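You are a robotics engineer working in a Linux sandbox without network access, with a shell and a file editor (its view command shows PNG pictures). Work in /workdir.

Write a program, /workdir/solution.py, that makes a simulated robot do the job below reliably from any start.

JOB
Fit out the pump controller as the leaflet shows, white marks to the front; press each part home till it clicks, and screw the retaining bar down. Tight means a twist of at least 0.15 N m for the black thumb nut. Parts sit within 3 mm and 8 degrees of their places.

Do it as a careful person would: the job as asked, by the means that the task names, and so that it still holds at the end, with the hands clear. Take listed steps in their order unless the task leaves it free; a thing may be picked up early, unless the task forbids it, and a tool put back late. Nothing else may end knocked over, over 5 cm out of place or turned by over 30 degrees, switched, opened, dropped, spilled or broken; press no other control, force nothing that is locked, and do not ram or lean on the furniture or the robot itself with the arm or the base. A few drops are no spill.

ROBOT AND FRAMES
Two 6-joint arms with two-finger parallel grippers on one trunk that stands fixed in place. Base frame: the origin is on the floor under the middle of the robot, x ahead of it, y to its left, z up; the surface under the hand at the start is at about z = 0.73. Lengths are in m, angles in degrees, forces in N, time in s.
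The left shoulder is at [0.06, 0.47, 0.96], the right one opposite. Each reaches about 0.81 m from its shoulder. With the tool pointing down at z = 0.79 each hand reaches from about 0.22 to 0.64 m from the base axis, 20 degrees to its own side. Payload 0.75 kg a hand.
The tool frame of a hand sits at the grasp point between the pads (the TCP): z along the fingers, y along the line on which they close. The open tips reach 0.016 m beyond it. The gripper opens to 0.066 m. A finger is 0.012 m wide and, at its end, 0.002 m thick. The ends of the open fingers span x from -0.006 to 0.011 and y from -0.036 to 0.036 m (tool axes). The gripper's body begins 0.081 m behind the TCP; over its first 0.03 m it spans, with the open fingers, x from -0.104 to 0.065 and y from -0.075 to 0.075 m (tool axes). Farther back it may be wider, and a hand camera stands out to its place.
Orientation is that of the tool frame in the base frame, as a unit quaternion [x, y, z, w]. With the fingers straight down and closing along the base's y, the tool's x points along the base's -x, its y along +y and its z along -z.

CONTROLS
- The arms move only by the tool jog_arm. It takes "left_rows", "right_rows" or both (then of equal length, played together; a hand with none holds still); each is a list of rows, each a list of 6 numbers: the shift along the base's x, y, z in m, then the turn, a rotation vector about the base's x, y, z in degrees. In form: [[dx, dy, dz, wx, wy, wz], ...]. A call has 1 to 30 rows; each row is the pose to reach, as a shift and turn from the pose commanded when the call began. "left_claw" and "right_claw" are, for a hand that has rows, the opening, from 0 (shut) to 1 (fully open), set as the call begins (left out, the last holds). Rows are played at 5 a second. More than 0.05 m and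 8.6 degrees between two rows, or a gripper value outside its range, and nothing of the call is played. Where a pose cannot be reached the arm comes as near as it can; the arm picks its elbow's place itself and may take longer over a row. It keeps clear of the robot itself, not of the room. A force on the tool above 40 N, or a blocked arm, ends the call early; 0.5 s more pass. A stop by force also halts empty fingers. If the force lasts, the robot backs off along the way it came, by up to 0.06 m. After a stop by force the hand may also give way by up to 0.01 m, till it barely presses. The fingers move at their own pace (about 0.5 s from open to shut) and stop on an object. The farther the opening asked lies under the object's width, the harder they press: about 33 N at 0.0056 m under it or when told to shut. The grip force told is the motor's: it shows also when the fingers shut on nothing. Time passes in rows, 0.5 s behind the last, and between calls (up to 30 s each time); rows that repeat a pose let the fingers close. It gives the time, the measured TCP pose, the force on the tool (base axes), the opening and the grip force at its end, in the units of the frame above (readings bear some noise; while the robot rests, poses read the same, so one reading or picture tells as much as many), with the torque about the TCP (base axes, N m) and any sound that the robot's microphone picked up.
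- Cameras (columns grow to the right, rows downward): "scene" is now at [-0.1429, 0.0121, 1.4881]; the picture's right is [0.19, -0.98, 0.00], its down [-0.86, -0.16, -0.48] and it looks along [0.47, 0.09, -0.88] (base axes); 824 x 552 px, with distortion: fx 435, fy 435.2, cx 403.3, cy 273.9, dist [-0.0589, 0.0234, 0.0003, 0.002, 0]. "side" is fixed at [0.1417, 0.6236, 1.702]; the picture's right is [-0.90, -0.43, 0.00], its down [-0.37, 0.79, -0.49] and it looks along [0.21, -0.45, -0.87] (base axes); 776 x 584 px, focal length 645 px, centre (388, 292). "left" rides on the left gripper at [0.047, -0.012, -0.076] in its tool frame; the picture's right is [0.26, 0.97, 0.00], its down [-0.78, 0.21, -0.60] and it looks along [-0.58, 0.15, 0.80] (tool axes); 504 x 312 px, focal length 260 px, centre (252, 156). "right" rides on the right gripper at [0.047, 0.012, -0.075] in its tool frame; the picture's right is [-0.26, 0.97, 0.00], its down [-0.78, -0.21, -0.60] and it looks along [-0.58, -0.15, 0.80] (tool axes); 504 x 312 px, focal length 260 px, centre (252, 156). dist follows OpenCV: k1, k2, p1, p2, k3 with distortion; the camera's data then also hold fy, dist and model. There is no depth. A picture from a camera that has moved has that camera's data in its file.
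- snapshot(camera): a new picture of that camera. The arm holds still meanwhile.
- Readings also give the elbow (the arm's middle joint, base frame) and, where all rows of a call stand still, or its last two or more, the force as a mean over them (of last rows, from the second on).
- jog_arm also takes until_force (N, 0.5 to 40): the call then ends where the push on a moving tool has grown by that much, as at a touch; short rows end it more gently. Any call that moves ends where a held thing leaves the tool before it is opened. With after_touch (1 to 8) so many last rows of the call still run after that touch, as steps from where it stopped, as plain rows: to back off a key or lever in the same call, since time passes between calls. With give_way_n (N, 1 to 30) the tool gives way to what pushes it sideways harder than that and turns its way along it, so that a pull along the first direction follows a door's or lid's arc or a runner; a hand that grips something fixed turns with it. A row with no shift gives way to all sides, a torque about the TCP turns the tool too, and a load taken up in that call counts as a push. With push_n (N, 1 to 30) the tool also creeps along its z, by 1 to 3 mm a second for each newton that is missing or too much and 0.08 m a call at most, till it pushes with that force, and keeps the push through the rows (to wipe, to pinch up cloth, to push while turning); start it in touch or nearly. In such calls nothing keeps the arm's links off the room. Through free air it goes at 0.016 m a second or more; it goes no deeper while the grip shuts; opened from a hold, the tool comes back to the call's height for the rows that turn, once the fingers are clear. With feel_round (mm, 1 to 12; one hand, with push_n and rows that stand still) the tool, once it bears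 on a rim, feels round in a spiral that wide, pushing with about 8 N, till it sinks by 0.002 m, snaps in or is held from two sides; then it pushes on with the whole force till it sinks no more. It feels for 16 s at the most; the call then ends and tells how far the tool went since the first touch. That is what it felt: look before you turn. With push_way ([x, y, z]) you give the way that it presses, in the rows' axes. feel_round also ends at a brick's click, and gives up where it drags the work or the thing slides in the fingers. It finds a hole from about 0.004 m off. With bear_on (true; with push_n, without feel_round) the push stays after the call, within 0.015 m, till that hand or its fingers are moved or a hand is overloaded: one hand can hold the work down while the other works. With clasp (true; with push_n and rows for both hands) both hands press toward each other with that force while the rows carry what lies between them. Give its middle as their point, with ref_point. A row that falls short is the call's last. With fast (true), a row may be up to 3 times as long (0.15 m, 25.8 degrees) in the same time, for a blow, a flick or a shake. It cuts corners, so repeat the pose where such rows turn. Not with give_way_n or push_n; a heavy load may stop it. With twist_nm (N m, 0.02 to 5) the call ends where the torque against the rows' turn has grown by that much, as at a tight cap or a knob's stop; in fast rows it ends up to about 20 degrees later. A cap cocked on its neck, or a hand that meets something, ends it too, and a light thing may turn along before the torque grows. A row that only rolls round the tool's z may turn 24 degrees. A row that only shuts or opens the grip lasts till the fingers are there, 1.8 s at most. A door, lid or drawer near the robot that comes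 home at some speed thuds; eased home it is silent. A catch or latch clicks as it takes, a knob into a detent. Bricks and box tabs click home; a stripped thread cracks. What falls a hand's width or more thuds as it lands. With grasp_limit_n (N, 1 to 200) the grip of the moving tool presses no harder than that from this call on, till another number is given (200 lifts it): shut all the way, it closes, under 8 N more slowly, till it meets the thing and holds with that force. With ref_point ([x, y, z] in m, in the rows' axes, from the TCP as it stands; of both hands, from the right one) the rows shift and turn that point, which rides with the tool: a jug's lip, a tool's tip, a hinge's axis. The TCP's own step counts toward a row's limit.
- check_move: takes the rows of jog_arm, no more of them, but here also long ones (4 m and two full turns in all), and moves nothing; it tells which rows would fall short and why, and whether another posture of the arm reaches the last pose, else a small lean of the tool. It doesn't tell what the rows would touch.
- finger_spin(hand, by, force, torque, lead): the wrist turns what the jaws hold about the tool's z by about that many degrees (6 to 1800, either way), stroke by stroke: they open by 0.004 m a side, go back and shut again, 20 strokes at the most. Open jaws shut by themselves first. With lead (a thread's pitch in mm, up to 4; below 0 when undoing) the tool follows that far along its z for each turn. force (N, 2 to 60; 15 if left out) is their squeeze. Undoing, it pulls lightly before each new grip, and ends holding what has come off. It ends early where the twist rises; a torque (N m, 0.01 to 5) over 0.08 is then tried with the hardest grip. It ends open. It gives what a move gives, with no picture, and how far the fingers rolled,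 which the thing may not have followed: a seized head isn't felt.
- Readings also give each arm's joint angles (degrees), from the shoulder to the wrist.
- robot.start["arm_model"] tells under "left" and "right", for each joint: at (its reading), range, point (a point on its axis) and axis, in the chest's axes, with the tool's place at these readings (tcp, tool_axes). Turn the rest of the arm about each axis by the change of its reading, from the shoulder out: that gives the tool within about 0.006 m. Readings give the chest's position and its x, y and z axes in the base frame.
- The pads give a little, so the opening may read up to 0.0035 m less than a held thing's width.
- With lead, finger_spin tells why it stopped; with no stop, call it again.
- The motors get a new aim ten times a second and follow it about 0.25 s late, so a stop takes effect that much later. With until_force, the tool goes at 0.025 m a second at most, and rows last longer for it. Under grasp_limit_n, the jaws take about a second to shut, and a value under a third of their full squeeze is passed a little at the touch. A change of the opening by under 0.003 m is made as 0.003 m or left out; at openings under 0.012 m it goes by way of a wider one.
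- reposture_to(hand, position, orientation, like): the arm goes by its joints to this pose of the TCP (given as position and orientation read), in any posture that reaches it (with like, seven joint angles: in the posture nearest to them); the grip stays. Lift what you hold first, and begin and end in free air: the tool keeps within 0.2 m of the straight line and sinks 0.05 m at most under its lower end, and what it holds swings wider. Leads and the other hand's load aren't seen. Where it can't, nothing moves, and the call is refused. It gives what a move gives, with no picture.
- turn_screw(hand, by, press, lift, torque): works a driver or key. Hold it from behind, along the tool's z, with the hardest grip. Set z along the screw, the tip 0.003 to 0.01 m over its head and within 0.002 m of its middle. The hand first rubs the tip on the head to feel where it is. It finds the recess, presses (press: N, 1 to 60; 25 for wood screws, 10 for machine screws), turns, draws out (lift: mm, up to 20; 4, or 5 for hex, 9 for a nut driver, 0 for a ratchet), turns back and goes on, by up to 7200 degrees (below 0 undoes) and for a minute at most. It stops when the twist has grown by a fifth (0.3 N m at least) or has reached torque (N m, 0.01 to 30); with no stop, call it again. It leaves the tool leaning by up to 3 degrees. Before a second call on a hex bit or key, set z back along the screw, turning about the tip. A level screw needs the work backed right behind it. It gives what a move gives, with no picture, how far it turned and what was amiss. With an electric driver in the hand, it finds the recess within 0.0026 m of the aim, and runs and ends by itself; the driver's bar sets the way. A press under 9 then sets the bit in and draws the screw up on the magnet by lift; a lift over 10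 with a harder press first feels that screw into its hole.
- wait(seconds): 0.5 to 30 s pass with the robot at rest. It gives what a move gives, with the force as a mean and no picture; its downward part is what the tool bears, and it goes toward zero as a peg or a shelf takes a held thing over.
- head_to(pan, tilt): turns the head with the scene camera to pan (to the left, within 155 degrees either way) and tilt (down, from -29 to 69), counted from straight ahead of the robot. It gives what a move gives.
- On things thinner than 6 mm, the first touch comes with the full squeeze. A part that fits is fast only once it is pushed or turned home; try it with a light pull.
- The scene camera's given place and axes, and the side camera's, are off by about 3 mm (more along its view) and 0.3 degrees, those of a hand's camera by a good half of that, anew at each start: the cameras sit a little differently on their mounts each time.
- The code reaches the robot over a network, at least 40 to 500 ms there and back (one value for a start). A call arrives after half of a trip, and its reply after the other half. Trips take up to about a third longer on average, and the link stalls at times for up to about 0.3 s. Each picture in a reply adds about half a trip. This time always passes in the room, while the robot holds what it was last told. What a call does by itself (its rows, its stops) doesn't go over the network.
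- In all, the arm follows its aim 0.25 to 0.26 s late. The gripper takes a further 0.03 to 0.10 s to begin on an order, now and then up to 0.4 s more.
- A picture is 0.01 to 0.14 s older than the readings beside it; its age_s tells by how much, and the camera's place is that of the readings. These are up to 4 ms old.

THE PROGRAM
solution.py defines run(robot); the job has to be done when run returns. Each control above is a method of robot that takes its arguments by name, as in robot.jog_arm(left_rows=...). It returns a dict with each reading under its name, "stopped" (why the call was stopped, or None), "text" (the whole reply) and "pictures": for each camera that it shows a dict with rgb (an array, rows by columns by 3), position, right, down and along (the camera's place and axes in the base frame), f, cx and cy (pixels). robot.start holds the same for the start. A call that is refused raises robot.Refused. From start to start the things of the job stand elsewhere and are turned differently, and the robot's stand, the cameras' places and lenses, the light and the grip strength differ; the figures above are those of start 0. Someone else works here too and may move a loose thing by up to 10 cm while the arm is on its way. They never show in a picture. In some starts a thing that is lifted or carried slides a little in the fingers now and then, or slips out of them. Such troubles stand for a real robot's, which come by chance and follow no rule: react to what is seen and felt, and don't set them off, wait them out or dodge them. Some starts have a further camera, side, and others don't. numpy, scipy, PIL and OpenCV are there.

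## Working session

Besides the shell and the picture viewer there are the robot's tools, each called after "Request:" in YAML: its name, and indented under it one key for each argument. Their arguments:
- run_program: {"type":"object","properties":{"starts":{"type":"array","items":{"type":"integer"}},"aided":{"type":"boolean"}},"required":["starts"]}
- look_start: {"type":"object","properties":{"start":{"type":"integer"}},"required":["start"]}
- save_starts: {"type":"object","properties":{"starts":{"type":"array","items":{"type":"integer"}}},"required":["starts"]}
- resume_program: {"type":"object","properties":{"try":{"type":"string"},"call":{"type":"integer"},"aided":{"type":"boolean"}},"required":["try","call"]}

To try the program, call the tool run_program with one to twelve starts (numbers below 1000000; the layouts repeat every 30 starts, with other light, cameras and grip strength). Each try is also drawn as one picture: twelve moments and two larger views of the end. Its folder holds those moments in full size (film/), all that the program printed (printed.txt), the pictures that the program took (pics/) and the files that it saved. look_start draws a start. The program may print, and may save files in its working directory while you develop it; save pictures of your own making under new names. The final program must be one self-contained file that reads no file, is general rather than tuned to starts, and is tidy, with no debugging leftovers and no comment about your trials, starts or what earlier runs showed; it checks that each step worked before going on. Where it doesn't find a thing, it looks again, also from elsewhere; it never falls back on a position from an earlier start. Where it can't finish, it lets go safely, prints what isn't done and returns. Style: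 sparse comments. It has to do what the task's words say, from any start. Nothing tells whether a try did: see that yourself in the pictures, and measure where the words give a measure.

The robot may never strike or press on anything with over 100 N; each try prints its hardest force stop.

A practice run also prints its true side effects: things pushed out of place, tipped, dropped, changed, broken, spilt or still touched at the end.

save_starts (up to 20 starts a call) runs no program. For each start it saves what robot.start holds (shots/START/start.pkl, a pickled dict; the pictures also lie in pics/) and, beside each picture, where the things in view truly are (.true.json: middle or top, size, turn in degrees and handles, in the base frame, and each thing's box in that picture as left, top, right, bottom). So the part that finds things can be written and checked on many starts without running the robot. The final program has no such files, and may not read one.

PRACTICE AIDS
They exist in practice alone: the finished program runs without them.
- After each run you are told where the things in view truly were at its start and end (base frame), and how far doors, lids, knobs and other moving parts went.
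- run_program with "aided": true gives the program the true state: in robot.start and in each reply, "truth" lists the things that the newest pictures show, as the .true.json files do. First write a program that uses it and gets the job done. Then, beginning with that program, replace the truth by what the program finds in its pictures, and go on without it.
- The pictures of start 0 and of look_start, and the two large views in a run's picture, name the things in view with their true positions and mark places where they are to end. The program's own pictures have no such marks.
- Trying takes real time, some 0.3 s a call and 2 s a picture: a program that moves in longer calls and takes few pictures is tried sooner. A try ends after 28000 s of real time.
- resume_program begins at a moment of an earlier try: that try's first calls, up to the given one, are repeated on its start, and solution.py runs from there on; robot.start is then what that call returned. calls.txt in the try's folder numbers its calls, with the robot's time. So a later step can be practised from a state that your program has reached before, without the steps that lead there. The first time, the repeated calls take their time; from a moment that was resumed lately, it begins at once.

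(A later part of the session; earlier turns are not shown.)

```bash
cd /workdir; cat src/base.py; cat src/plan.py; cat src/work.py
```

```text
PARK = {'left': pose([.27, .44, 1.08], DOWN), 'right': pose([.25, -.56, 1.08], DOWN)}
BODY = Model([box(-300, 193, -700, 700, 600, 848, BLACK)] + [prism(disc(60, y, 128, 8), 848, 995, BLACK) for y in (-470, 470)], 500)
AROUND = Model([box(210, 450, 0, 460, -10, 260, WHITE), box(205, 450, -310, 0, -10, 125, WHITE, 0),
                box(215, 450, -700, -310, -10, 50, WHITE, 0), box(-600, 600, 600, 700, -10, 900, WHITE, 0)])
LEANS = np.unique((lambda az, lean, roll: rot(Z, az) @ rot(Y, lean) @ rot(Z, roll - az) @ DOWN)(
    *grid(np.arange(0, 360, 30), [0, 15, 30, 45], np.arange(0, 360, 22.5))).round(9), axis=0)


def steep(T):
    """Low where the hand's camera looks straight down."""
    return 100 * (T[:, :3, :3] @ unit([-.3, 0, 1]))[:, 2]


class Bench:
    """The two arms and what is known of the things on the board."""

    def __init__(self, robot):
        self.robot, self.base, self.things = robot, pose(), kit()
        self.arms = {hand: Arm(robot, hand) for hand in HANDS}
        self.busy = None
        self.frame, self.frame_doubt, self.assembly, self.fixed = pose(), np.zeros((6, 6)), FRAME, FIXED

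    def rebuild(self):
        """Models the frame with the parts that are home in it, by itself and with the board."""
        self.assembly = Model(FRAME.solids + [s for t in self.things if t.done for s in solids_at(t.kind.model, inv(self.frame) @ t.seat, .5)])
        self.fixed = Model(BOARD.solids + solids_at(self.assembly, self.frame))

    def known(self, but=None):
        return [(t.kind.model, t.pose) for t in self.things if t.pose is not None and not t.done and t is not but]

    def scenery(self, but=None):
        held = [(arm.thing.kind.model, arm.tool @ arm.grasp) for arm in self.arms.values() if arm.thing not in (None, but)]
        return [(self.fixed, pose())] + self.known(but) + held

    def room(self, but=None):
        return Room([(self.fixed, pose()), (AROUND, pose()), (BODY, self.base)] + self.known(but))

    def set_up(self):
        for hand, arm in self.arms.items():
            arm.reposture(solve(hand, PARK[hand]))
        for pan, tilt in (self.robot.start['head pan, tilt'], (0, 52), (25, 55), (-25, 55)):
            self.robot.head_to(pan=pan, tilt=tilt)
            frame, score = find_frame(Picture(self.robot.snapshot(camera='scene')['pictures']['scene']))
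            if score > .4:
                break
        else:
            raise Trouble('the controller frame was not found')
        self.base = inv(frame)
        for hand, arm in self.arms.items():
            arm.sense = Sense(hand, self.base, arm.sense.mount)
        pic = self.overview()
        read_rack(pic, [t for t in self.things if t.look == 'card'])
        self.seek(pic, self.things)

    def overview(self, frame_doubt=0):
        """A picture from the head, with both arms out of the way; it also finds a frame that may be so many mm off."""
        self.use(None)
        pic = Picture(self.robot.snapshot(camera='scene')['pictures']['scene'])
        pic.place = self.base @ pic.told
        pic.spread = carried(pic.place, doubt(4, .4))
        pic.hidden = pic.cover(BODY, inv(pic.place) @ shifted(self.base, [-.013, 0, -.013]), 0)
        if frame_doubt:
            self.doubt_frame(frame_doubt)
            self.follow_frame(pic)
            self.doubt_frame(1.5)
        fit = best_fit(pic, seen_from(pic.place, self.scenery()), pic.spread)
        pic.place, pic.spread, pic.fixed = inv(fit.pose), doubt(.5, .1), self.fixed
        pic.cast = colour_cast(pic, self.scenery())
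        return pic

    def use(self, arm):
        """Parks the other arm; at its first use an arm takes its bearings from the frame."""
        if self.busy not in (None, arm):
            self.busy.travel(self.base @ PARK[self.busy.hand], self.room())
        self.busy = arm
        if arm and len(arm.sense.seen) < 2:
            side = 1 if arm.hand == 'left' else -1
            for point, distance in ((-.04, .14 * side, .05), .15), ((-.06, .17 * side, .03), .11):
                self.view(arm, np.array(point), distance, margin=.025)
                self.look(arm)

    def look(self, arm):
        """A picture from the hand, placed on the board by the fixed things that it shows."""
        for _ in range(2):
            pic = arm.snap()
            if self.frame_doubt[0, 0] > (.45 * MM) ** 2:
                self.follow_frame(pic)
            fit = best_fit(pic, seen_from(pic.place, self.scenery()), pic.spread)
            if fit.score > .36 or fit.length < 600 or self.frame_doubt[0, 0] > (6 * MM) ** 2:
                break
            self.doubt_frame(6)
        pic.placed = fit.score > .42 and fit.length > 250 and fit.surprise < 25
        if pic.placed:
            arm.sense.learn(arm.q, inv(fit.measured), fit.noise)
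            pic.place, pic.spread = arm.tool @ arm.sense.mount, inv(inv(pic.spread) + fit.knowledge)
        pic.fit, pic.fixed, pic.cast = fit, self.fixed, colour_cast(pic, self.scenery())
        return pic

    def doubt_frame(self, mm):
        """The frame stands loose on the board, and a push may shift it."""
        self.frame_doubt = self.frame_doubt + doubt([mm, mm, 0], [0, 0, .3 * mm])

    def follow_frame(self, pic):
        frame, rest = (self.assembly, self.frame), self.scenery()[1:]
        place, spread = pic.place, pic.spread
        fit = best_fit(pic, seen_from(place, [(BOARD, pose()), frame] + rest), spread)
        if fit.score > .45 and fit.length > 150 and fit.surprise < 12:
            place, spread = inv(fit.pose), inv(inv(spread) + fit.knowledge)
        spread = carried(inv(self.frame), spread) + self.frame_doubt
        fit = best_fit(pic, seen_from(place, [frame, (BOARD, pose())] + rest), spread, keep=3)
        self.frame_fit = fit
        if fit.score > .42 and fit.length > 250:
            gain = self.frame_doubt @ inv(spread + fit.noise)
            move = self.frame @ screw(gain @ unscrew(inv(self.frame) @ place @ fit.measured)) @ inv(self.frame)
            self.frame, self.frame_doubt = move @ self.frame, self.frame_doubt - gain @ self.frame_doubt
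            for thing in self.things:
                thing.seat = move @ thing.seat
                if thing.placed:
                    thing.pose = move @ thing.pose
            self.rebuild()

    def view(self, arm, point, distance, wish=steep, margin=.012):
        """Goes to where the hand's camera sees a point between the finger tips."""
        T = pose(point - distance * (LEANS @ [-.15, 0, 1]), LEANS)
        T = T[arm.slack(T) > 3]
        cost = np.abs(arm.sense.joints(T) - arm.q).max(1) / DEG * .3 + wish(T)
        self.go_to_any(arm, T[np.argsort(cost)], self.room(), margin)

    def go_to_any(self, arm, goals, room, margin):
        """Goes to the first of some poses that is free and has a free way to it."""
        free = (goal for some in np.array_split(goals, len(goals) // 20 + 1) if len(some)
                for goal in some[arm.clearance(some, room, load=arm.load, within=margin + MM) > margin])
        for goal in itertools.islice(free, 4):
            with contextlib.suppress(Trouble):
                arm.travel(goal, room)
                return goal
        raise Trouble('the %s hand cannot get there' % arm.hand)

    def nearest_arm(self, point):
        """The arm in use, unless the other is much nearer."""
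        return min(self.arms.values(), key=lambda arm: max(norm(apply(self.base, SHOULDER[arm.hand]) - point), .62) - .02 * (arm is self.busy))

    def seek(self, pic, things):
        """Gives the missing ones of these things a rough pose if the picture shows them."""
        plan = Map(pic)
        for thing in sorted((t for t in things if t.pose is None), key=lambda t: (t.look == 'grey', -t.kind.radius)):
            others = [t for t in self.things if t.pose is not None]

            def is_new(point):
                return all(norm((point - q)[:2]) > .015 for q in thing.ruled_out + [t.centre for t in others])

            fits = [rest_fit(pic, thing.kind, T, self.scenery()) for T in thing.stands if is_new(apply(T, thing.kind.centre))]
            fits = [fit for fit in fits if fit.merit > .6]
            for point in [p for p in plan.blobs(thing.look, others, thing.last_seen) if is_new(p)][:4]:
                if max([fit.merit for fit in fits], default=0) < .85:
                    fit = locate(pic, thing.kind, point, self.scenery())
                    fits += [fit] if fit and fit.merit > .68 and is_new(apply(fit.on_board, thing.kind.centre)) else []
            if fits:
                thing.pose, thing.rough, thing.votes = max(fits, key=lambda f: f.merit).on_board, True, 0 * thing.votes

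    def confirm(self, pic, thing, least=.62):
        """Fits a thing anew in a near picture; tells whether it is there. A flat view that shows a change leaves it rough."""
        kind, T, others = thing.kind, thing.pose, self.scenery(thing)
        flat = unit(thing.centre - pic.place[:3, 3])[2] > -.65 and not thing.rough
        on_stand = any(gap_between(T, S)[0] < 4 for S in thing.stands)
        stay = part_fit(pic, kind, T, others, at_centre(kind, T, [1.5, 1.5, .4], [.7, .7, 3]) + carried(inv(T), pic.spread))
        trust = .15 * (1 + thing.doubts) if flat else .04 * (not thing.rough or on_stand)

        def best(*fits):
            return max(filter(None, fits), key=lambda f: f.merit + trust * (f is stay))

        fit = best(stay, rest_fit(pic, kind, T, others))
        if not on_stand and (thing.rough or fit.merit < thing.merit - .15):
            fit = best(fit, locate(pic, kind, thing.centre, others))
        unlike = np.max(gap_between(T @ np.array([pose()] + kind.flips), fit.on_board), 0)
        votes = thing.votes[np.arange(len(unlike)) ^ unlike.argmin()] * (unlike.min() < 20)
        if not flat:
            fit, votes = right_way(votes, [fit] + flipped_fits(pic, kind, fit.on_board, others))
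        self.last_fit = fit
        stays = fit is stay and trust and min(fit.score - .28, fit.merit - .5) > -.1 * thing.doubts * flat
        if flat and not stays:
            thing.rough, thing.doubts = True, thing.doubts + 1
            if fit.merit > least:
                thing.pose, thing.votes = fit.on_board, votes
        elif stays or (fit.merit > least and fit.score > .3):
            thing.pose, thing.votes, thing.rough, thing.merit = fit.on_board, votes, False, fit.merit
        else:
            return False
        return True

    def inspect(self, thing, least):
        """Looks at a roughly known thing from near by, and at others in the same picture."""
        arm = self.nearest_arm(thing.centre)
        self.use(arm)
        self.view(arm, thing.centre, .06 + 1.1 * thing.kind.radius)
        pic = self.look(arm)
        for other in self.things:
            if other is not thing and other.pose is not None and other.rough and not other.stands:
                q = apply(inv(pic.place) @ other.pose, other.kind.skin)
                if norm(q).max() < .2 and pic.shows(pic.pixels(q)).all():
                    self.confirm(pic, other, .85)
        self.check(pic, thing, least)

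    def check(self, pic, thing, least=.62):
        """Tells whether a thing is surely about where it was; if it is gone, seeks it in the rest of the picture."""
        if self.confirm(pic, thing, least):
            return not thing.rough
        self.rule_out(thing)
        self.seek(pic, [thing])
        return False

    def rule_out(self, thing):
        if thing.rough:
            thing.ruled_out.append(thing.centre)
        if not thing.rough or thing.doubts:
            thing.last_seen = thing.centre * [1, 1, 0]
        thing.pose = None

    def pursue(self, thing, pic, least):
        """Inspects the places where a thing may be, by what is known or by a picture; tells whether it was found."""
        for _ in range(5):
            if thing.pose is None and pic:
                self.seek(pic, [thing])
            if thing.pose is None or not thing.rough:
                break
            try:
                self.inspect(thing, least)
            except Trouble:
                self.rule_out(thing)
        return thing.pose is not None and not thing.rough

    def look_over(self, point):
        """A picture of the board round a point from a hand, or of all of it from the head."""
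        if point is None:
            return self.overview()
        arm = self.nearest_arm(point)
        self.use(arm)
        with contextlib.suppress(Trouble):
            self.view(arm, point, .18)
            arm.claw(OPEN)
            return self.look(arm)

    def find(self, thing):
        """Makes sure where a thing is, looking from the head and from the hands as needed."""
        lookouts = [np.array([x, y, 0]) for y in np.arange(-.42, .43, .12) for x in (-.15, -.04, .08)]
        if thing.last_seen is not None:
            lookouts.sort(key=lambda point: norm(point - thing.last_seen))
        for least, points in (.75, [None]), (.62, [None] + lookouts):
            thing.ruled_out = []
            if self.pursue(thing, None, least) or any(self.pursue(thing, self.look_over(point), least) for point in points):
                thing.ruled_out = []
                return
        raise Trouble('the %s was not found' % thing.name)


BACK_OFF, FALL, REGRASP = .045, .006, 5


class Planner:
    """Chooses holds and places to set a thing down, so that it gets from where it is to its seat."""

    def __init__(self, bench, thing):
        self.thing, self.kind, self.room, self.arms = thing, thing.kind, bench.room(thing), list(bench.arms.values())
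        self.holds, self.widths, self.costs = self.kind.holds
        self.holder = next((arm for arm in self.arms if arm.thing is thing), None)
        if self.holder:
            self.holds = np.concatenate([self.holds, [inv(self.holder.grasp)]])
            self.widths, self.costs = np.r_[self.widths, self.holder.width], np.r_[self.costs, 0]

    def places(self, count, any_face=False):
        """Free poses in which the thing can rest."""
        stands = np.reshape([T for T in self.thing.stands if self.room.clearance(apply(T, self.kind.centre)[None]) > .003], (-1, 4, 4))
        if self.thing.look == 'card':
            return stands
        R = np.array([R for R, _ in self.kind.faces])[rng.choice(len(self.kind.faces), 8 * count, p=None if any_face else self.kind.liking)]
        T = self.kind.resting(rot(Z, rng.uniform(0, 360, len(R))) @ R, rng.uniform([-.165, -.41, 0], [.11, .41, 0], (len(R), 3)))
        T = np.concatenate([np.reshape(self.thing.stops, (-1, 4, 4)), T])
        T = T[np.all(np.abs(apply(T, self.kind.model.corners)[..., :2] - [-.03, 0]) < [.16, .435], (1, 2))]
        shadow = apply(T, self.kind.skin[::3]) * [1.15, 1.15, 0] - apply(T, self.kind.centre[None]) * [.15, .15, 0]
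        return np.concatenate([stands, T[self.room.headroom(shadow, 1)[0] > -MM][:count]])

    def rate(self, P, useful, usual_tilt, fall=0):
        """What each hold of each arm costs at some poses of the thing; the present hold may let it fall a little."""
        costs = np.full((len(P), 2, len(self.holds)), np.inf, 'f4')
        tilt = np.arccos(np.clip(-P[:, 2, :3] @ self.holds[:, :3, 2].T, -1, 1)) / DEG
        for width in np.unique(self.widths):
            pairs = np.argwhere((tilt < 62) & (self.widths == width) & useful)
            points = hand_points(self.kind.opening(width), *EDGES).astype('f4')
            for some in np.array_split(pairs, len(pairs) // 3000 + 1):
                T = P[some[:, 0]] @ self.holds[some[:, 1]]
                near, wide = self.room.headroom(apply(T.astype('f4'), points), 0, 1)
                near = np.where(some[:, 1] < len(self.kind.holds[0]), near, np.maximum(near, np.minimum(near + fall, 1.3 * MM)))
                free = (near > 1.2 * MM) & (self.room.headroom(apply(T, np.outer([-.14, -.2], Z)), 2)[0] > .035)
                (i, j), T = some[free].T, T[free]
                cost = 3 * MM / near[free] + 1.5 * (wide[free] < MM) + self.costs[j] / 2 + (tilt[i, j] / usual_tilt) ** 2
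                for k, arm in enumerate(self.arms):
                    slack = arm.slack(np.stack([T, shifted(T, -BACK_OFF * T[:, :3, 2]), shifted(T, self.kind.lift * Z)])).min(0)
                    failed = sum((norm((T - S)[:, :3, 3]) < .04) & (np.sum(T[:, :3, :3] * S[:3, :3], (1, 2)) > 2.8)
                                 for which, S in self.thing.shunned if which is arm)
                    costs[i, k, j] = np.where(slack > 1, cost + 8 / (np.abs(slack) + 1) + 2 * failed, np.inf)
        return costs

    def next_step(self):
        """The arm, its hold and its width, the pose to bring the thing to, and whether that is the seat."""
        goals = self.thing.seat @ self.kind.goals
        first = self.rate((pose() if self.holder else self.thing.pose)[None], True, 50)
        last = self.rate(shifted(goals, Z * self.kind.drop), True, self.kind.seat_tilt, self.kind.drop / 2) + (goals[:, 2, :1, None] / .05) ** 2
        if self.holder:
            first[:] = np.inf
            first[0, self.arms.index(self.holder), -1] = 0
        useful = np.isfinite(np.concatenate([first, last])).any((0, 1))
        for count, holds, any_face, enough in (0, useful, False, 7), (1200, useful, False, 17), (1500, True, False, 40), (2500, True, True, np.inf):
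            P = np.concatenate([[pose()], goals, self.places(count, any_face)])
            costs = np.concatenate([first, last, self.rate(P[1 + len(goals):], holds, 50, FALL)])
            if self.holder:
                costs[:, 1 - self.arms.index(self.holder), -1] = np.inf
            total, rows, columns = cheapest(costs.reshape(len(P), -1), 1 + len(goals))
            self.report = count, total, [(p <= len(goals), P[p]) for p in rows], columns, 0
            if total < enough:
                self.thing.stops = P[rows[:-1]]
                arm, hold = divmod(columns[0], len(self.holds))
                return self.arms[arm], self.holds[hold], self.widths[hold], P[rows[0]], rows[0] <= len(goals)
        raise Trouble('no way was found to bring the %s to its place' % self.thing.name)


def cheapest(costs, spots):
    """The cheapest way from row 0 to one of the rows before `spots`, setting down three times at most: cost, rows, columns."""
    best, holding, stages = (np.inf, [], []), costs[0], []
    for regrasps in range(4 if len(costs) > spots else 1):
        stages.append((holding, (holding + costs).min(1)))
        p = 1 + stages[-1][1][1:spots].argmin()
        if stages[-1][1][p] < best[0]:
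            rows, columns = [p], []
            for k in range(regrasps, -1, -1):
                columns.insert(0, (stages[k][0] + costs[rows[0]]).argmin())
                if k:
                    rows.insert(0, spots + (stages[k - 1][1][spots:] + costs[spots:, columns[0]]).argmin())
            best = stages[-1][1][p], rows, columns
        holding = (stages[-1][1][spots:, None] + costs[spots:]).min(0, initial=np.inf) + REGRASP
    return best


class Handler(Bench):
    """Picks things up and sets them down."""

    def way_out(self, arm, T, thing, gap):
        """The direction in which the hand gets clear of a thing: back along the fingers, or more upright where that is not free."""
        ways = unit(np.outer([0, .5, 1.5, 50], Z) - T[:3, 2])
        poses, room = shifted(T, ways[:, None] * np.linspace(.2, 1, 5)[:, None] * BACK_OFF), self.room(thing)
        free = np.minimum(arm.clearance(poses, room, gap).min(1), arm.clearance(poses[:, -1], room, max(gap, .05)))
        return ways[np.argmax(np.minimum(free, .004) - .002 * (arm.slack(poses[:, -1]) < 0))]

    def pick(self, arm, thing, hold, width):
        """Grips and lifts a thing; where it is not as expected, only what is known of it changes."""
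        self.use(arm)
        planned, gap = thing.pose, thing.kind.opening(width)
        way = self.way_out(arm, planned @ hold, thing, gap)
        arm.travel(shifted(planned @ hold, way * BACK_OFF), self.room(), max(gap, .05))
        if not self.check(self.look(arm), thing):
            return
        if gap_between(planned @ hold, thing.pose @ hold)[0] > 6 or gap_between(planned, thing.pose)[1] > 6:
            return
        T = thing.pose @ hold
        arm.glide(shifted(T, way * .022), claw=gap)
        arm.settle(shifted(T, way * .022), 1.5, 2)
        stopped = arm.glide(T, step=6)
        if not stopped:
            arm.settle(T, 1.5, 1)
            off = unscrew(inv(T) @ arm.tool)
            arm.claw(0, grasp_limit_n=200)
        if stopped or not -5 * MM < arm.gap - width < 1.5 * MM:
            self.let_go(arm, thing, gap)
            thing.rough = True
            thing.shunned.append((arm, T))
            return
        arm.thing, arm.grasp, arm.width = thing, inv(hold @ screw(off * [1, 0, 1, 0, 1, 0])), width
        thing.pose, thing.doubts = None, 0
        arm.glide(shifted(arm.tool, Z * thing.kind.lift))
        self.study(arm, thing.kind.flips)

    def study(self, arm, flips=()):
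        """Measures how the thing sits in the fingers; tells by how far (mm) it has moved in them."""
        thing, before = arm.thing, arm.grasp
        pic = self.look(arm)
        if arm.gap < arm.width - 7 * MM:
            arm.thing, thing.last_seen = None, arm.tool[:3, 3] * [1, 1, 0]
            raise Lost()

        def fit_near(grasp, shift, turn, *options):
            spread = carried(inv(grasp) @ pose([PAD_X, 0, .01]), doubt(shift, turn))
            return part_fit(pic, thing.kind, pic.place @ inv(arm.sense.mount) @ grasp, self.scenery(thing), spread, *options)

        firm, loose = fit_near(before, [.6, .4, .6], [.7, .8, .7], (5, 3, 2)), fit_near(before, [4, .5, 4], [2, 9, 2])
        fit = firm if firm.score - .003 * firm.surprise > loose.score - .05 else loose
        if flips:
            fit.merit = max(fit.merit, loose.merit) + .03
            flipped = [fit_near(arm.sense.mount @ fit.pose @ flip, [2.5, .5, 2.5], [2, 3, 2]) for flip in flips]
            fit, thing.votes = right_way(thing.votes, [fit] + flipped)
        self.last_fit, self.both = fit, (firm, loose)
        arm.grasp = arm.sense.mount @ fit.pose
        if thing.kind is NUT:  # its knurled outline tells its distance less well than the height at which it was gripped
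            sight = unit((arm.grasp - arm.sense.mount)[:3, 3])
            arm.grasp = shifted(arm.grasp, sight * np.clip((before - arm.grasp)[2, 3] / sight[2], -.004, .004))
        return norm(apply(arm.grasp, thing.kind.model.corners) - apply(before, thing.kind.model.corners)).max() / MM

    def release(self, arm, thing, gap, distance):
        arm.claw(gap)
        if arm.thing:
            arm.thing, thing.pose = None, arm.tool @ arm.grasp
        arm.glide(shifted(arm.tool, self.way_out(arm, arm.tool, thing, gap) * distance))

    def let_go(self, arm, thing, gap):
        """Opens the fingers, backs off and looks where the thing is now."""
        self.release(arm, thing, gap, BACK_OFF)
        self.check(self.look(arm), thing)

    def set_down(self, arm, P):
        thing = arm.thing
        arm.travel(shifted(P, Z * thing.kind.lift) @ inv(arm.grasp), self.room())
        if self.study(arm) > 3:
            return
        T = P @ inv(arm.grasp)
        headroom = self.room().headroom(apply(T, hand_points(thing.kind.opening(arm.width), *EDGES)), 0)[0]
        T = shifted(T, Z * np.clip(MM - headroom, 0, FALL))
        arm.glide(shifted(T, Z * .005))
        arm.settle(shifted(T, Z * .005), 1.2, 2)
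        if arm.glide(shifted(T, -Z * .0015), step=2.5) or (arm.tool - T)[2, 3] > .004:
            arm.glide(shifted(T, Z * thing.kind.lift))
            thing.stops = []
            thing.shunned.append((arm, T))
            return
        self.let_go(arm, thing, thing.kind.opening(arm.width))
```

```bash
cd /workdir; cat src/fit.py; cat src/nuts.py; cat src/parts.py
```

```text
def swung(point, x, y, roll, pitch):
    """A turn (degrees) about a point, with a level shift (mm)."""
    return pose(point + np.array([x, y, 0]) * MM, rot(X, roll) @ rot(Y, pitch)) @ pose(-point)


@contextlib.contextmanager
def shunning(arm, thing, T):
    """Notes a tool pose as one to avoid if the arm has trouble getting there."""
    try:
        yield
    except Trouble:
        thing.shunned.append((arm, T))
        raise


class Fitter(Handler):
    """Puts the parts in their places."""

    def fetch(self, thing):
        """Takes a thing, regripping it as needed, and holds it over its seat; gives the arm."""
        for _ in range(25):
            if not any(arm.thing for arm in self.arms.values()):
                self.find(thing)
            arm, hold, width, P, is_seat = Planner(self, thing).next_step()
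            with contextlib.suppress(Lost), shunning(arm, thing, (P if arm.thing else thing.pose) @ hold):
                if not arm.thing:
                    self.pick(arm, thing, hold, width)
                elif not is_seat:
                    self.set_down(arm, P)
                else:
                    thing.lean = pose(R=rot(Y, -np.arcsin(P[2, 0]) / DEG))
                    thing.seat = P @ inv(thing.lean)
                    arm.travel(self.over(arm, thing.kind.entry + .018), self.room())
                    if self.study(arm) < 3:
                        return arm
        raise Trouble('the %s could not be taken to its place' % thing.name)

    def over(self, arm, height, offset=pose()):
        """The tool's pose that holds the thing this high over its seat."""
        return shifted(arm.thing.seat @ offset @ arm.thing.lean, Z * height) @ inv(arm.grasp)

    def height(self, arm):
        tips = arm.thing.kind.tips
        return (apply(arm.tool @ arm.grasp, tips) - apply(arm.thing.seat, tips))[:, 2].max()

    def aside(self, arm):
        tips = arm.thing.kind.tips
        return norm((apply(arm.tool @ arm.grasp, tips) - apply(arm.thing.seat, tips))[:, :2]).max()

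    def line_up(self, arm, height, offset=pose(), within=.5):
        """Holds the thing over its seat, as exactly as the camera tells."""
        arm.glide(self.over(arm, height, offset))
        for _ in range(4):
            self.study(arm)
            before = arm.reply
            arm.settle(self.over(arm, height, offset), within, 2, apply(arm.grasp, arm.thing.kind.tips))
            if arm.reply is before:
                return

    def bear(self, arm, force):
        """Presses the held thing straight down, righting it about its tip."""
        seat, tip = arm.thing.seat, arm.thing.kind.tips.mean(0)
        upright = shifted(seat, apply(arm.tool @ arm.grasp, tip) - apply(seat, tip))
        return arm.bear(upright @ inv(arm.grasp), force, apply(arm.grasp, tip))

    def into_socket(self, arm, offset):
        """Brings a plug's tip into its socket and pushes it down; tells whether it is in."""
        entry = arm.thing.kind.entry
        self.line_up(arm, entry + .003, offset)
        arm.glide(self.over(arm, entry - .004, offset), step=2)
        self.bear(arm, 8)
        for reach in 2, 1.5:
            if self.height(arm) > entry - .0033 and not arm.clicks:
                self.doubt_frame(2)
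                arm.feel(reach, 12)
                self.bear(arm, 18)
        if self.height(arm) < entry - .0033:
            self.push(arm)
        self.bear(arm, 0)
        self.study(arm)
        return arm.clicks or (self.height(arm) < entry - .0015 and self.aside(arm) < .0025)

    def into_slot(self, arm, offset):
        """Dips a card's front corner between the guides, rights the card against the front one and pushes it down."""
        entry, corner = arm.thing.kind.entry, arm.thing.kind.tips[0]
        self.line_up(arm, entry + .008, offset @ swung(corner, 3, 0, 0, -5), 1)
        steps = (-4, 3, -5), (-4.5, -2.3, -5), (-6, -2.3, -2.5), (-8, -2, 0), (-11, 0, 0)
        way = [self.over(arm, entry + z * MM, offset @ swung(corner, x, 0, 0, pitch)) for z, x, pitch in steps]
        arm.follow(arm.sense.joints(np.array(way)), step=2.5, turn=1)
        self.study(arm)
        if self.height(arm) > entry - .005:
            return False
        for x, y, roll in (0, 0, 0), (-2, 1.5, 0), (0, 0, 1.5), (2, -1.5, 0), (0, 0, -1.5), (-3, 0, 1), (3, 0, -1), (0, 0, 0):
            offset = swung(Z * .035, x, y, roll, 0)
            arm.glide(self.over(arm, .012, offset), step=4)
            arm.glide(self.over(arm, 0, offset), step=2)
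            self.push(arm)
            if arm.clicks or self.height(arm) < .0025:
                break
        self.bear(arm, 0)
        self.study(arm)
        return arm.clicks or self.height(arm) < .007

    def push(self, arm):
        """Pushes the held thing down, harder and harder, until it clicks."""
        force = 18
        self.doubt_frame(1)
        for _ in range(12):
            before = self.height(arm)
            if arm.clicks or force > (34 if before < .008 else 26) or self.bear(arm, force):
                break
            force += 8 * (before - self.height(arm) < .8 * MM)

    def rise(self, pic, thing):
        """How far a thing stands proud of its seat in a picture, or None if it is not on the seat."""
        fits = [part_fit(pic, thing.kind, T, self.scenery(thing), doubt([.3, .3, 1.5], [1.2, 1.2, .7]) + carried(inv(T), pic.spread), (4, 2.5, 2))
                for T in shifted(thing.seat, np.outer(np.arange(0, thing.kind.highest, .002), Z))]
        fit = self.last_fit = max(fits, key=lambda f: f.score - .003 * f.surprise)
        return max((fit.on_board - thing.seat)[2, 3], 0) if fit.score > .35 else None

    def standing(self, arm, thing):
        """How far a placed thing stands proud of its seat, seen from where the hand is or else from near by; None if it is not there."""
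        for distance in (0,) * (arm is self.busy) + (.08, .12):
            if distance:
                self.use(arm)
                self.view(arm, apply(thing.seat, thing.kind.centre), distance + thing.kind.radius)
            pic = self.look(arm)
            rise = self.rise(pic, thing)
            if rise is not None:
                thing.pose = shifted(thing.seat, Z * rise)
                return rise
        if not pic.placed or thing.caught:
            raise Trouble('the %s cannot be seen in its place' % thing.name)
        thing.placed = False
        self.check(pic, thing)

    def poke(self, arm, thing, forces):
        """Presses on a thing's top with the shut fingers."""
        top, tip = apply(thing.pose, thing.kind.top), np.array([PAD_X, 0, TIP])
        T = pose(top + Z * .025 - LEANS @ tip, LEANS)
        low = shifted(T, -Z * .032)
        T = T[(np.minimum(arm.slack(T), arm.slack(low)) > 2) & (arm.clearance(low, self.room(thing), 0) > .003)]
        arm.claw(0)
        over = self.go_to_any(arm, T[np.argsort(np.abs(arm.sense.joints(T) - arm.q).max(1) + 8 * T[:, 2, 2])], self.room(), .004)
        self.look(arm)
        arm.glide(shifted(over, -Z * .019))
        arm.settle(shifted(over, -Z * .019), 1, 2, tip[None])
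        arm.glide(shifted(over, -Z * .026), step=2)
        self.doubt_frame(1)
        for force in forces:
            if arm.bear(shifted(over, Z * (arm.tool - over)[2, 3]), force, tip) or arm.clicks:
                break
        arm.glide(over, step=4)
        arm.claw(.05)
        arm.settle(arm.tool, 0, 1)

    def press_home(self, arm, thing):
        """Makes sure that a thing that stands in its socket is home; tells whether it is."""
        for forces in (12, 24, 31, 36), (20, 34, 48), (20, 34, 60), None:
            rise = self.standing(arm, thing)
            if arm.clicks and (rise or 0) < .006:
                return True
            if rise is None or not forces:
                return rise is not None and rise < .0012
            self.poke(arm, thing, forces)


PITCH, NUT_GAP = .0008, .023 + NUT.spare


class Finisher(Fitter):
    """Lays the bar on its posts and screws the thumb nuts down, in strokes of the whole hand round the stud."""

    def onto_studs(self, arm, offset):
        """Lowers the bar or a nut, feeling for the studs' tips if need be; tells whether they are in the holes."""
        kind = arm.thing.kind
        self.line_up(arm, kind.entry + .003, offset, .7)
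        arm.glide(self.over(arm, kind.entry - .003, offset), step=1.5)
        self.doubt_frame(1)
        if self.height(arm) > kind.entry - .0015:
            arm.feel(3, 6)
            self.doubt_frame(2)
        for height in sorted({kind.entry - .008, kind.drop}, reverse=True):
            arm.glide(self.over(arm, height), step=1.5)
            self.study(arm)
            if self.height(arm) > min(kind.entry - .003, height + .006):
                return False
        return True

    def lies_home(self, arm, bar):
        """Tells whether the bar lies on its posts, if need be after a nudge."""
        rise = self.standing(arm, bar)
        if rise is not None and rise > .005:
            self.poke(arm, bar, (8,))
            rise = self.standing(arm, bar)
        return rise is not None and rise < .007

    def round_stud(self, nut, hold, angles, heights):
        return shifted(nut.seat @ pose(R=rot(Z, angles)), np.multiply.outer(heights, Z)) @ hold

    def stroke(self, arm, nut, hold, lowest):
        """The longest clockwise run of angles through which the arm can turn a hold."""
        angles = np.arange(360, -360, -6.)
        low, high = (self.round_stud(nut, hold, angles, height) for height in (lowest, NUT.entry + .006))
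        free = np.minimum(arm.slack(low), arm.slack(high)) > 2
        free[1:] &= np.abs(np.diff(arm.sense.joints(low), axis=0)).max(1) < 20 * DEG
        if free.any():
            free[free] = arm.clearance(low[free], self.room(nut), NUT_GAP) > .0015
        ends = np.flatnonzero(np.diff(np.r_[0, free, 0])).reshape(-1, 2)
        return max((angles[a:b] for a, b in ends), key=len, default=angles[:0])

    def turn(self, arm, nut, hold, angles, heights, **options):
        return arm.follow(arm.sense.joints(self.round_stud(nut, hold, angles, heights)), **options)

    def best_stroke(self, nut):
        """The arm, the hold and the angles that turn a nut best."""
        options = [(arm, hold, self.stroke(arm, nut, hold, 0), cost) for hold, _, cost in zip(*NUT.holds) for arm in self.arms.values()
                   if hold[1, 1] > .999 and hold[2, 2] < -.45]
        arm, hold, angles, _ = max(options, key=lambda o: 20 * np.log(min(len(o[2]), 45) + .1) - 15 * np.arccos(-o[1][2, 2]) - 3 * o[3] + 2 * (o[0] is self.busy))
        if len(angles) < 4:
            raise Trouble('no hand can turn it')
        return arm, hold, angles

    def take_nut(self, arm, nut, T):
        if max(gap_between(arm.tool, T)) > 15:
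            arm.travel(shifted(T, self.way_out(arm, T, nut, NUT_GAP) * .025), self.room(), NUT_GAP)
            seat = nut.seat
            self.look(arm)
            T = nut.seat @ inv(seat) @ T
        arm.glide(T)
        arm.settle(T, 1, 2)
        arm.claw(0, grasp_limit_n=200)

    def screw_down(self, arm, nut):
        """Turns a nut that stands on its stud until it is tight; tells whether it is."""
        arm, hold, angles = self.best_stroke(nut)
        turned = stops = early_stops = 0
        while turned < 6000 and early_stops < 8:
            height = self.standing(arm, nut)
            if height is None or height > NUT.entry - .002:
                break
            nut.caught |= height < .0033
            self.take_nut(arm, nut, self.round_stud(nut, hold, angles[0], height))
            # Strokes get shorter near the seat; once the twist has risen, a slow one must reach a greater twist.
            run = angles[:6 if stops else int(np.clip(30 * height / PITCH, 16, 56))]
            heights = np.maximum(height + PITCH * (run - run[0]) / 360, 0) - (.5 if nut.caught or turned < 900 else 2) * MM
            stopped = self.turn(arm, nut, hold, run, heights, turn=4 if stops else 8, twist_nm=.22 if stops else .15)
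            now = np.argmin(gap_between(self.round_stud(nut, hold, run, 0), arm.tool)[1])
            stops = stops + 1 if 'torque' in (stopped or '') else 0
            turned, early_stops = turned + max(run[0] - run[now], 30), early_stops + (stops and now < 8)
            arm.claw(NUT_GAP)
            self.doubt_frame(2 if stopped else 1)
            if (stops > 1 and height < .0018) or (early_stops > 3 and height < .003):
                self.release(arm, nut, NUT_GAP, BACK_OFF)
                return True
            self.turn(arm, nut, hold, run[now::-1], heights[now] + MM, turn=8)
        self.release(arm, nut, NUT_GAP, BACK_OFF)
        if nut.caught:
            raise Trouble('the %s did not get tight' % nut.name)
        return False


PAD_X, TIP = 3.8 * MM, 15.15 * MM
UPRIGHT, ON_FRONT, ON_BACK, ON_LEFT, ON_RIGHT, ON_TOP = np.eye(3), rot(Y, -90), rot(Y, 90), rot(X, -90), rot(X, 90), rot(X, 180)


class Kind:
    """A part's shape in its seated axes, the faces it may rest on with their oddness, and the ways to grip it."""

    def __init__(self, solids, centre, faces, grips, depths, yaws=np.arange(0, 360, 15), lift=.03, spare=.011, seat_tilt=22, likenesses=(0,), leans=(0,),
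                 entry=.0083, drop=0, racked=False, tips=((0, 0, -8.3),), flips=(X, Y, Z)):
        self.model, self.centre, self.faces, self.yaws = Model(solids), np.array(centre) * MM, faces, yaws
        self.lift, self.spare, self.seat_tilt = lift, spare, seat_tilt
        self.goals = np.array([pose(R=rot(Z, yaw) @ rot(Y, lean)) for yaw in likenesses for lean in leans])
        liking = np.array([3 if R is UPRIGHT else odd == 0 for R, odd in faces])
        self.liking = liking / liking.sum()
        self.skin = self.model.skin(6)
        self.top = Z * self.model.high[:, 2].max()
        self.radius = norm(self.skin - self.centre).max()
        self.flips = [pose(self.centre + .002 * Z, rot(axis, 180)) @ pose(-self.centre - .002 * Z) for axis in flips]
        self.highest = .007 if racked else entry - .001
        self.grips, self.depths, self.entry, self.drop, self.racked, self.tips = grips, depths, entry, drop, racked, np.array(tips) * MM

    def holds(self):
        """Tool poses in the part's axes, with the width gripped and a cost for each."""
        poses, widths, costs = [], [], []
        for axis, point, width, cost in self.grips:
            side, angle, depth = grid([-1, 1], np.arange(0, 360, 5), np.arange(len(self.depths)))
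            y, z = np.outer(side, axis), rot(axis, angle) @ (X if axis is Z else -Z)
            T = pose(np.array(point) * MM, np.stack([np.cross(y, z), y, z], -1))
            T = T @ pose(np.outer(np.array(self.depths)[depth] * MM - TIP, Z) - PAD_X * X)
            free = self.model.distance(apply(T, hand_points((width + 4) * MM)), MM).min(-1) > 0
            poses += [T[free]]
            widths += [width * MM] * free.sum()
            costs += [cost + (depth[free] / (len(self.depths) - 1)) ** 2 * 2.5]
        return np.concatenate(poses), np.array(widths), np.concatenate(costs)

    def opening(self, width):
        return min(width + self.spare, OPEN)

    def resting(self, R, place):
        """Poses turned by R with the centre over a place and the lowest point at its height."""
        corners = (self.model.corners - self.centre) @ np.swapaxes(R, -1, -2)
        return pose(place - R @ self.centre - corners[..., 2:].min(-2) * Z, R)


def plug_kind(colour):
    solids = [box(-7.7, 7.7, -15.35, 15.35, 0, 17.6, colour), prism(keyed(0, 0, 4, 9, 12.05), -8.3, 0, colour),
              box(-8.2, -4.4, -14.7, 14.7, 11.4, 17.95, (215, 215, 215))]
    solids += [prism(disc(2.1, y, 2.5, 6), 16.6, 18, (200, 200, 200)) for y in (-11.45, -3.8, 3.8, 11.45)]
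    faces = [(ON_FRONT, 0), (UPRIGHT, .02), (ON_BACK, .04), (ON_TOP, .05), (ON_LEFT, .05), (ON_RIGHT, .05)]
    return Kind(solids, (0, 0, 7.5), faces, [(Y, (0, 0, 9.5), 31, 0), (X, (0, 0, 9.5), 16, .5), (Z, (0, 0, 4.8), 26, 6)], (7, 5, 3))


def card_kind(colour):
    solids = [box(-50, 50, -.9, .9, 8, 88, (35, 80, 50)), box(-36, 20, -.9, .9, 0, 8, (150, 120, 40), weight=.5),
              box(-30, 21.8, -6.8, 6.8, 84.5, 105.8, colour), box(-30.4, -20.8, -7.4, 7.4, 92.2, 106.8, WHITE)]
    grips = [(Y, (x, 0, 96), 14, cost) for x, cost in ((-4, 0), (-13, .5), (9, .5))] + [(X, (-4.4, 0, 99), 52, 6)]
    return Kind(solids, (-1, 0, 58), [(rot(X, 86.2), 0), (rot(X, -86.2), 0)], grips, (9, 6), lift=.075, entry=.0537, racked=True,
                tips=[(-50, 0, 8), (50, 0, 8)], flips=[Z])


AMBER, STEEL = (185, 135, 60), (185, 185, 190)
RELAY = Kind([box(-10.2, 10.2, -13.75, 13.75, 5.1, 34.6, AMBER), box(-10.35, 10.35, -13.9, 13.9, 0, 5.1, BLACK),
              prism(keyed(0, 0, 6.1, 7, 10.1), -8.2, 0, METAL), box(-10.6, -5, -8, 8, 29, 35.2, WHITE, weight=.5)], (0, 0, 15),
             [(ON_FRONT, 0), (UPRIGHT, .02), (ON_BACK, .04), (ON_TOP, .05), (ON_LEFT, .05), (ON_RIGHT, .05)],
             [(Y, (0, 0, 18), 28, 0), (X, (0, 0, 18), 21, .5), (Z, (0, 0, 13.2), 43, 6)], (8, 5.5, 3))
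FINS = [box(-19.1, 28.2, y - 1, y + 1, *z, colour, weight) for y in np.linspace(-18.25, 18.25, 7)
        for z, colour, weight in (((44.5, 54.75), (140, 140, 145), .08), ((54.75, 54.85), (210, 210, 212), .25))]
SUPPLY = Kind([box(-28.75, 28.75, -19.5, 19.5, 0, 44.5, STEEL), prism(keyed(0, 0, 20, 9, 12), -8.2, 0, BLACK),
               box(-29.5, -20.9, -12.2, 12.2, 29.9, 45.2, WHITE, weight=.7)] + FINS, (0, 0, 24),
              [(ON_LEFT, 0), (UPRIGHT, .02), (ON_RIGHT, .02), (ON_FRONT, .05), (ON_BACK, .05), (ON_TOP, .05)],
              [(Y, (0, 0, 25), 40, 0), (X, (0, 0, 25), 58, 1)], (10, 6, 3))
BAR = Kind([box(-9, 9, -102, 102, 0, 8, (215, 215, 220))] + [prism(disc(0, y, 3.2, 8), -.05, 8.05, BLACK) for y in (-92, 92)], (0, 0, 4),
           [(UPRIGHT, 0), (ON_FRONT, .05)], [(X, (0, y, 4), 18, (y / 30) ** 2) for y in range(-96, 97, 16)], (4.5, 3), np.arange(0, 180, 5),
           spare=.005, seat_tilt=40, likenesses=(0, 180), leans=(0, -3, 3, -6, 6), entry=.02, drop=.006,
           tips=[(0, -92, 0), (0, 92, 0)], flips=())
NUT = Kind([prism(disc(0, 0, 11.3, 20), 0, 13.7, (55, 55, 58)), prism(disc(0, 0, 2.7, 8), -.05, 13.75, (10, 10, 10))], (0, 0, 7),
           [(UPRIGHT, 0)], [(rot(Z, a) @ Y, (0, 0, 8), 23, 0) for a in range(0, 180, 15)], (5, 3), np.zeros(1), spare=.009, seat_tilt=25,
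           entry=.012, drop=.004, tips=[(0, 0, 0)], flips=())


class Thing:
    """A part, where it belongs and what is known of where it is."""

    def __init__(self, name, kind, look, seat, stands=()):
        self.name, self.kind, self.look, self.seat, self.stands = name, kind, look, pose(np.array(seat) * MM), stands
        self.pose, self.rough, self.merit, self.votes = None, True, 0, np.zeros(1 + len(kind.flips))
        self.last_seen, self.ruled_out, self.stops, self.shunned, self.doubts = None, [], [], [], 0
        self.lean, self.placed, self.caught, self.done = pose(), False, False, False

    @property
    def centre(self):
        return apply(self.pose, self.kind.centre)


def kit():
    """The parts in the order of the leaflet."""
    rack = [pose(np.array([25, y, 0]) * MM, rot(Z, yaw)) for y in RACK_Y for yaw in (0, 180)]
    return ([Thing(name + ' plug', plug_kind(colour), name, (-55, y, RIM)) for (name, colour), y in zip(PLUGS.items(), (-75, -135))]
            + [Thing(name + ' relay', RELAY, 'amber', (x, -142, RIM)) for name, x in (('rear', 52.2), ('front', 0))]
            + [Thing('supply module', SUPPLY, 'steel', (28.1, -80, RIM))]
            + [Thing(name + ' card', card_kind(colour), 'card', (0, SLOT_Y[name], 26), rack) for name, colour in CARDS.items()]
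            + [Thing('retaining bar', BAR, 'bar', (38, 64, POST_TOP), [pose([-.105, .31, .0118])])]
            + [Thing(name + ' thumb nut', NUT, 'black', (x, y, POST_TOP + 8)) for name, (x, y) in zip(('left', 'right'), POSTS)])
```

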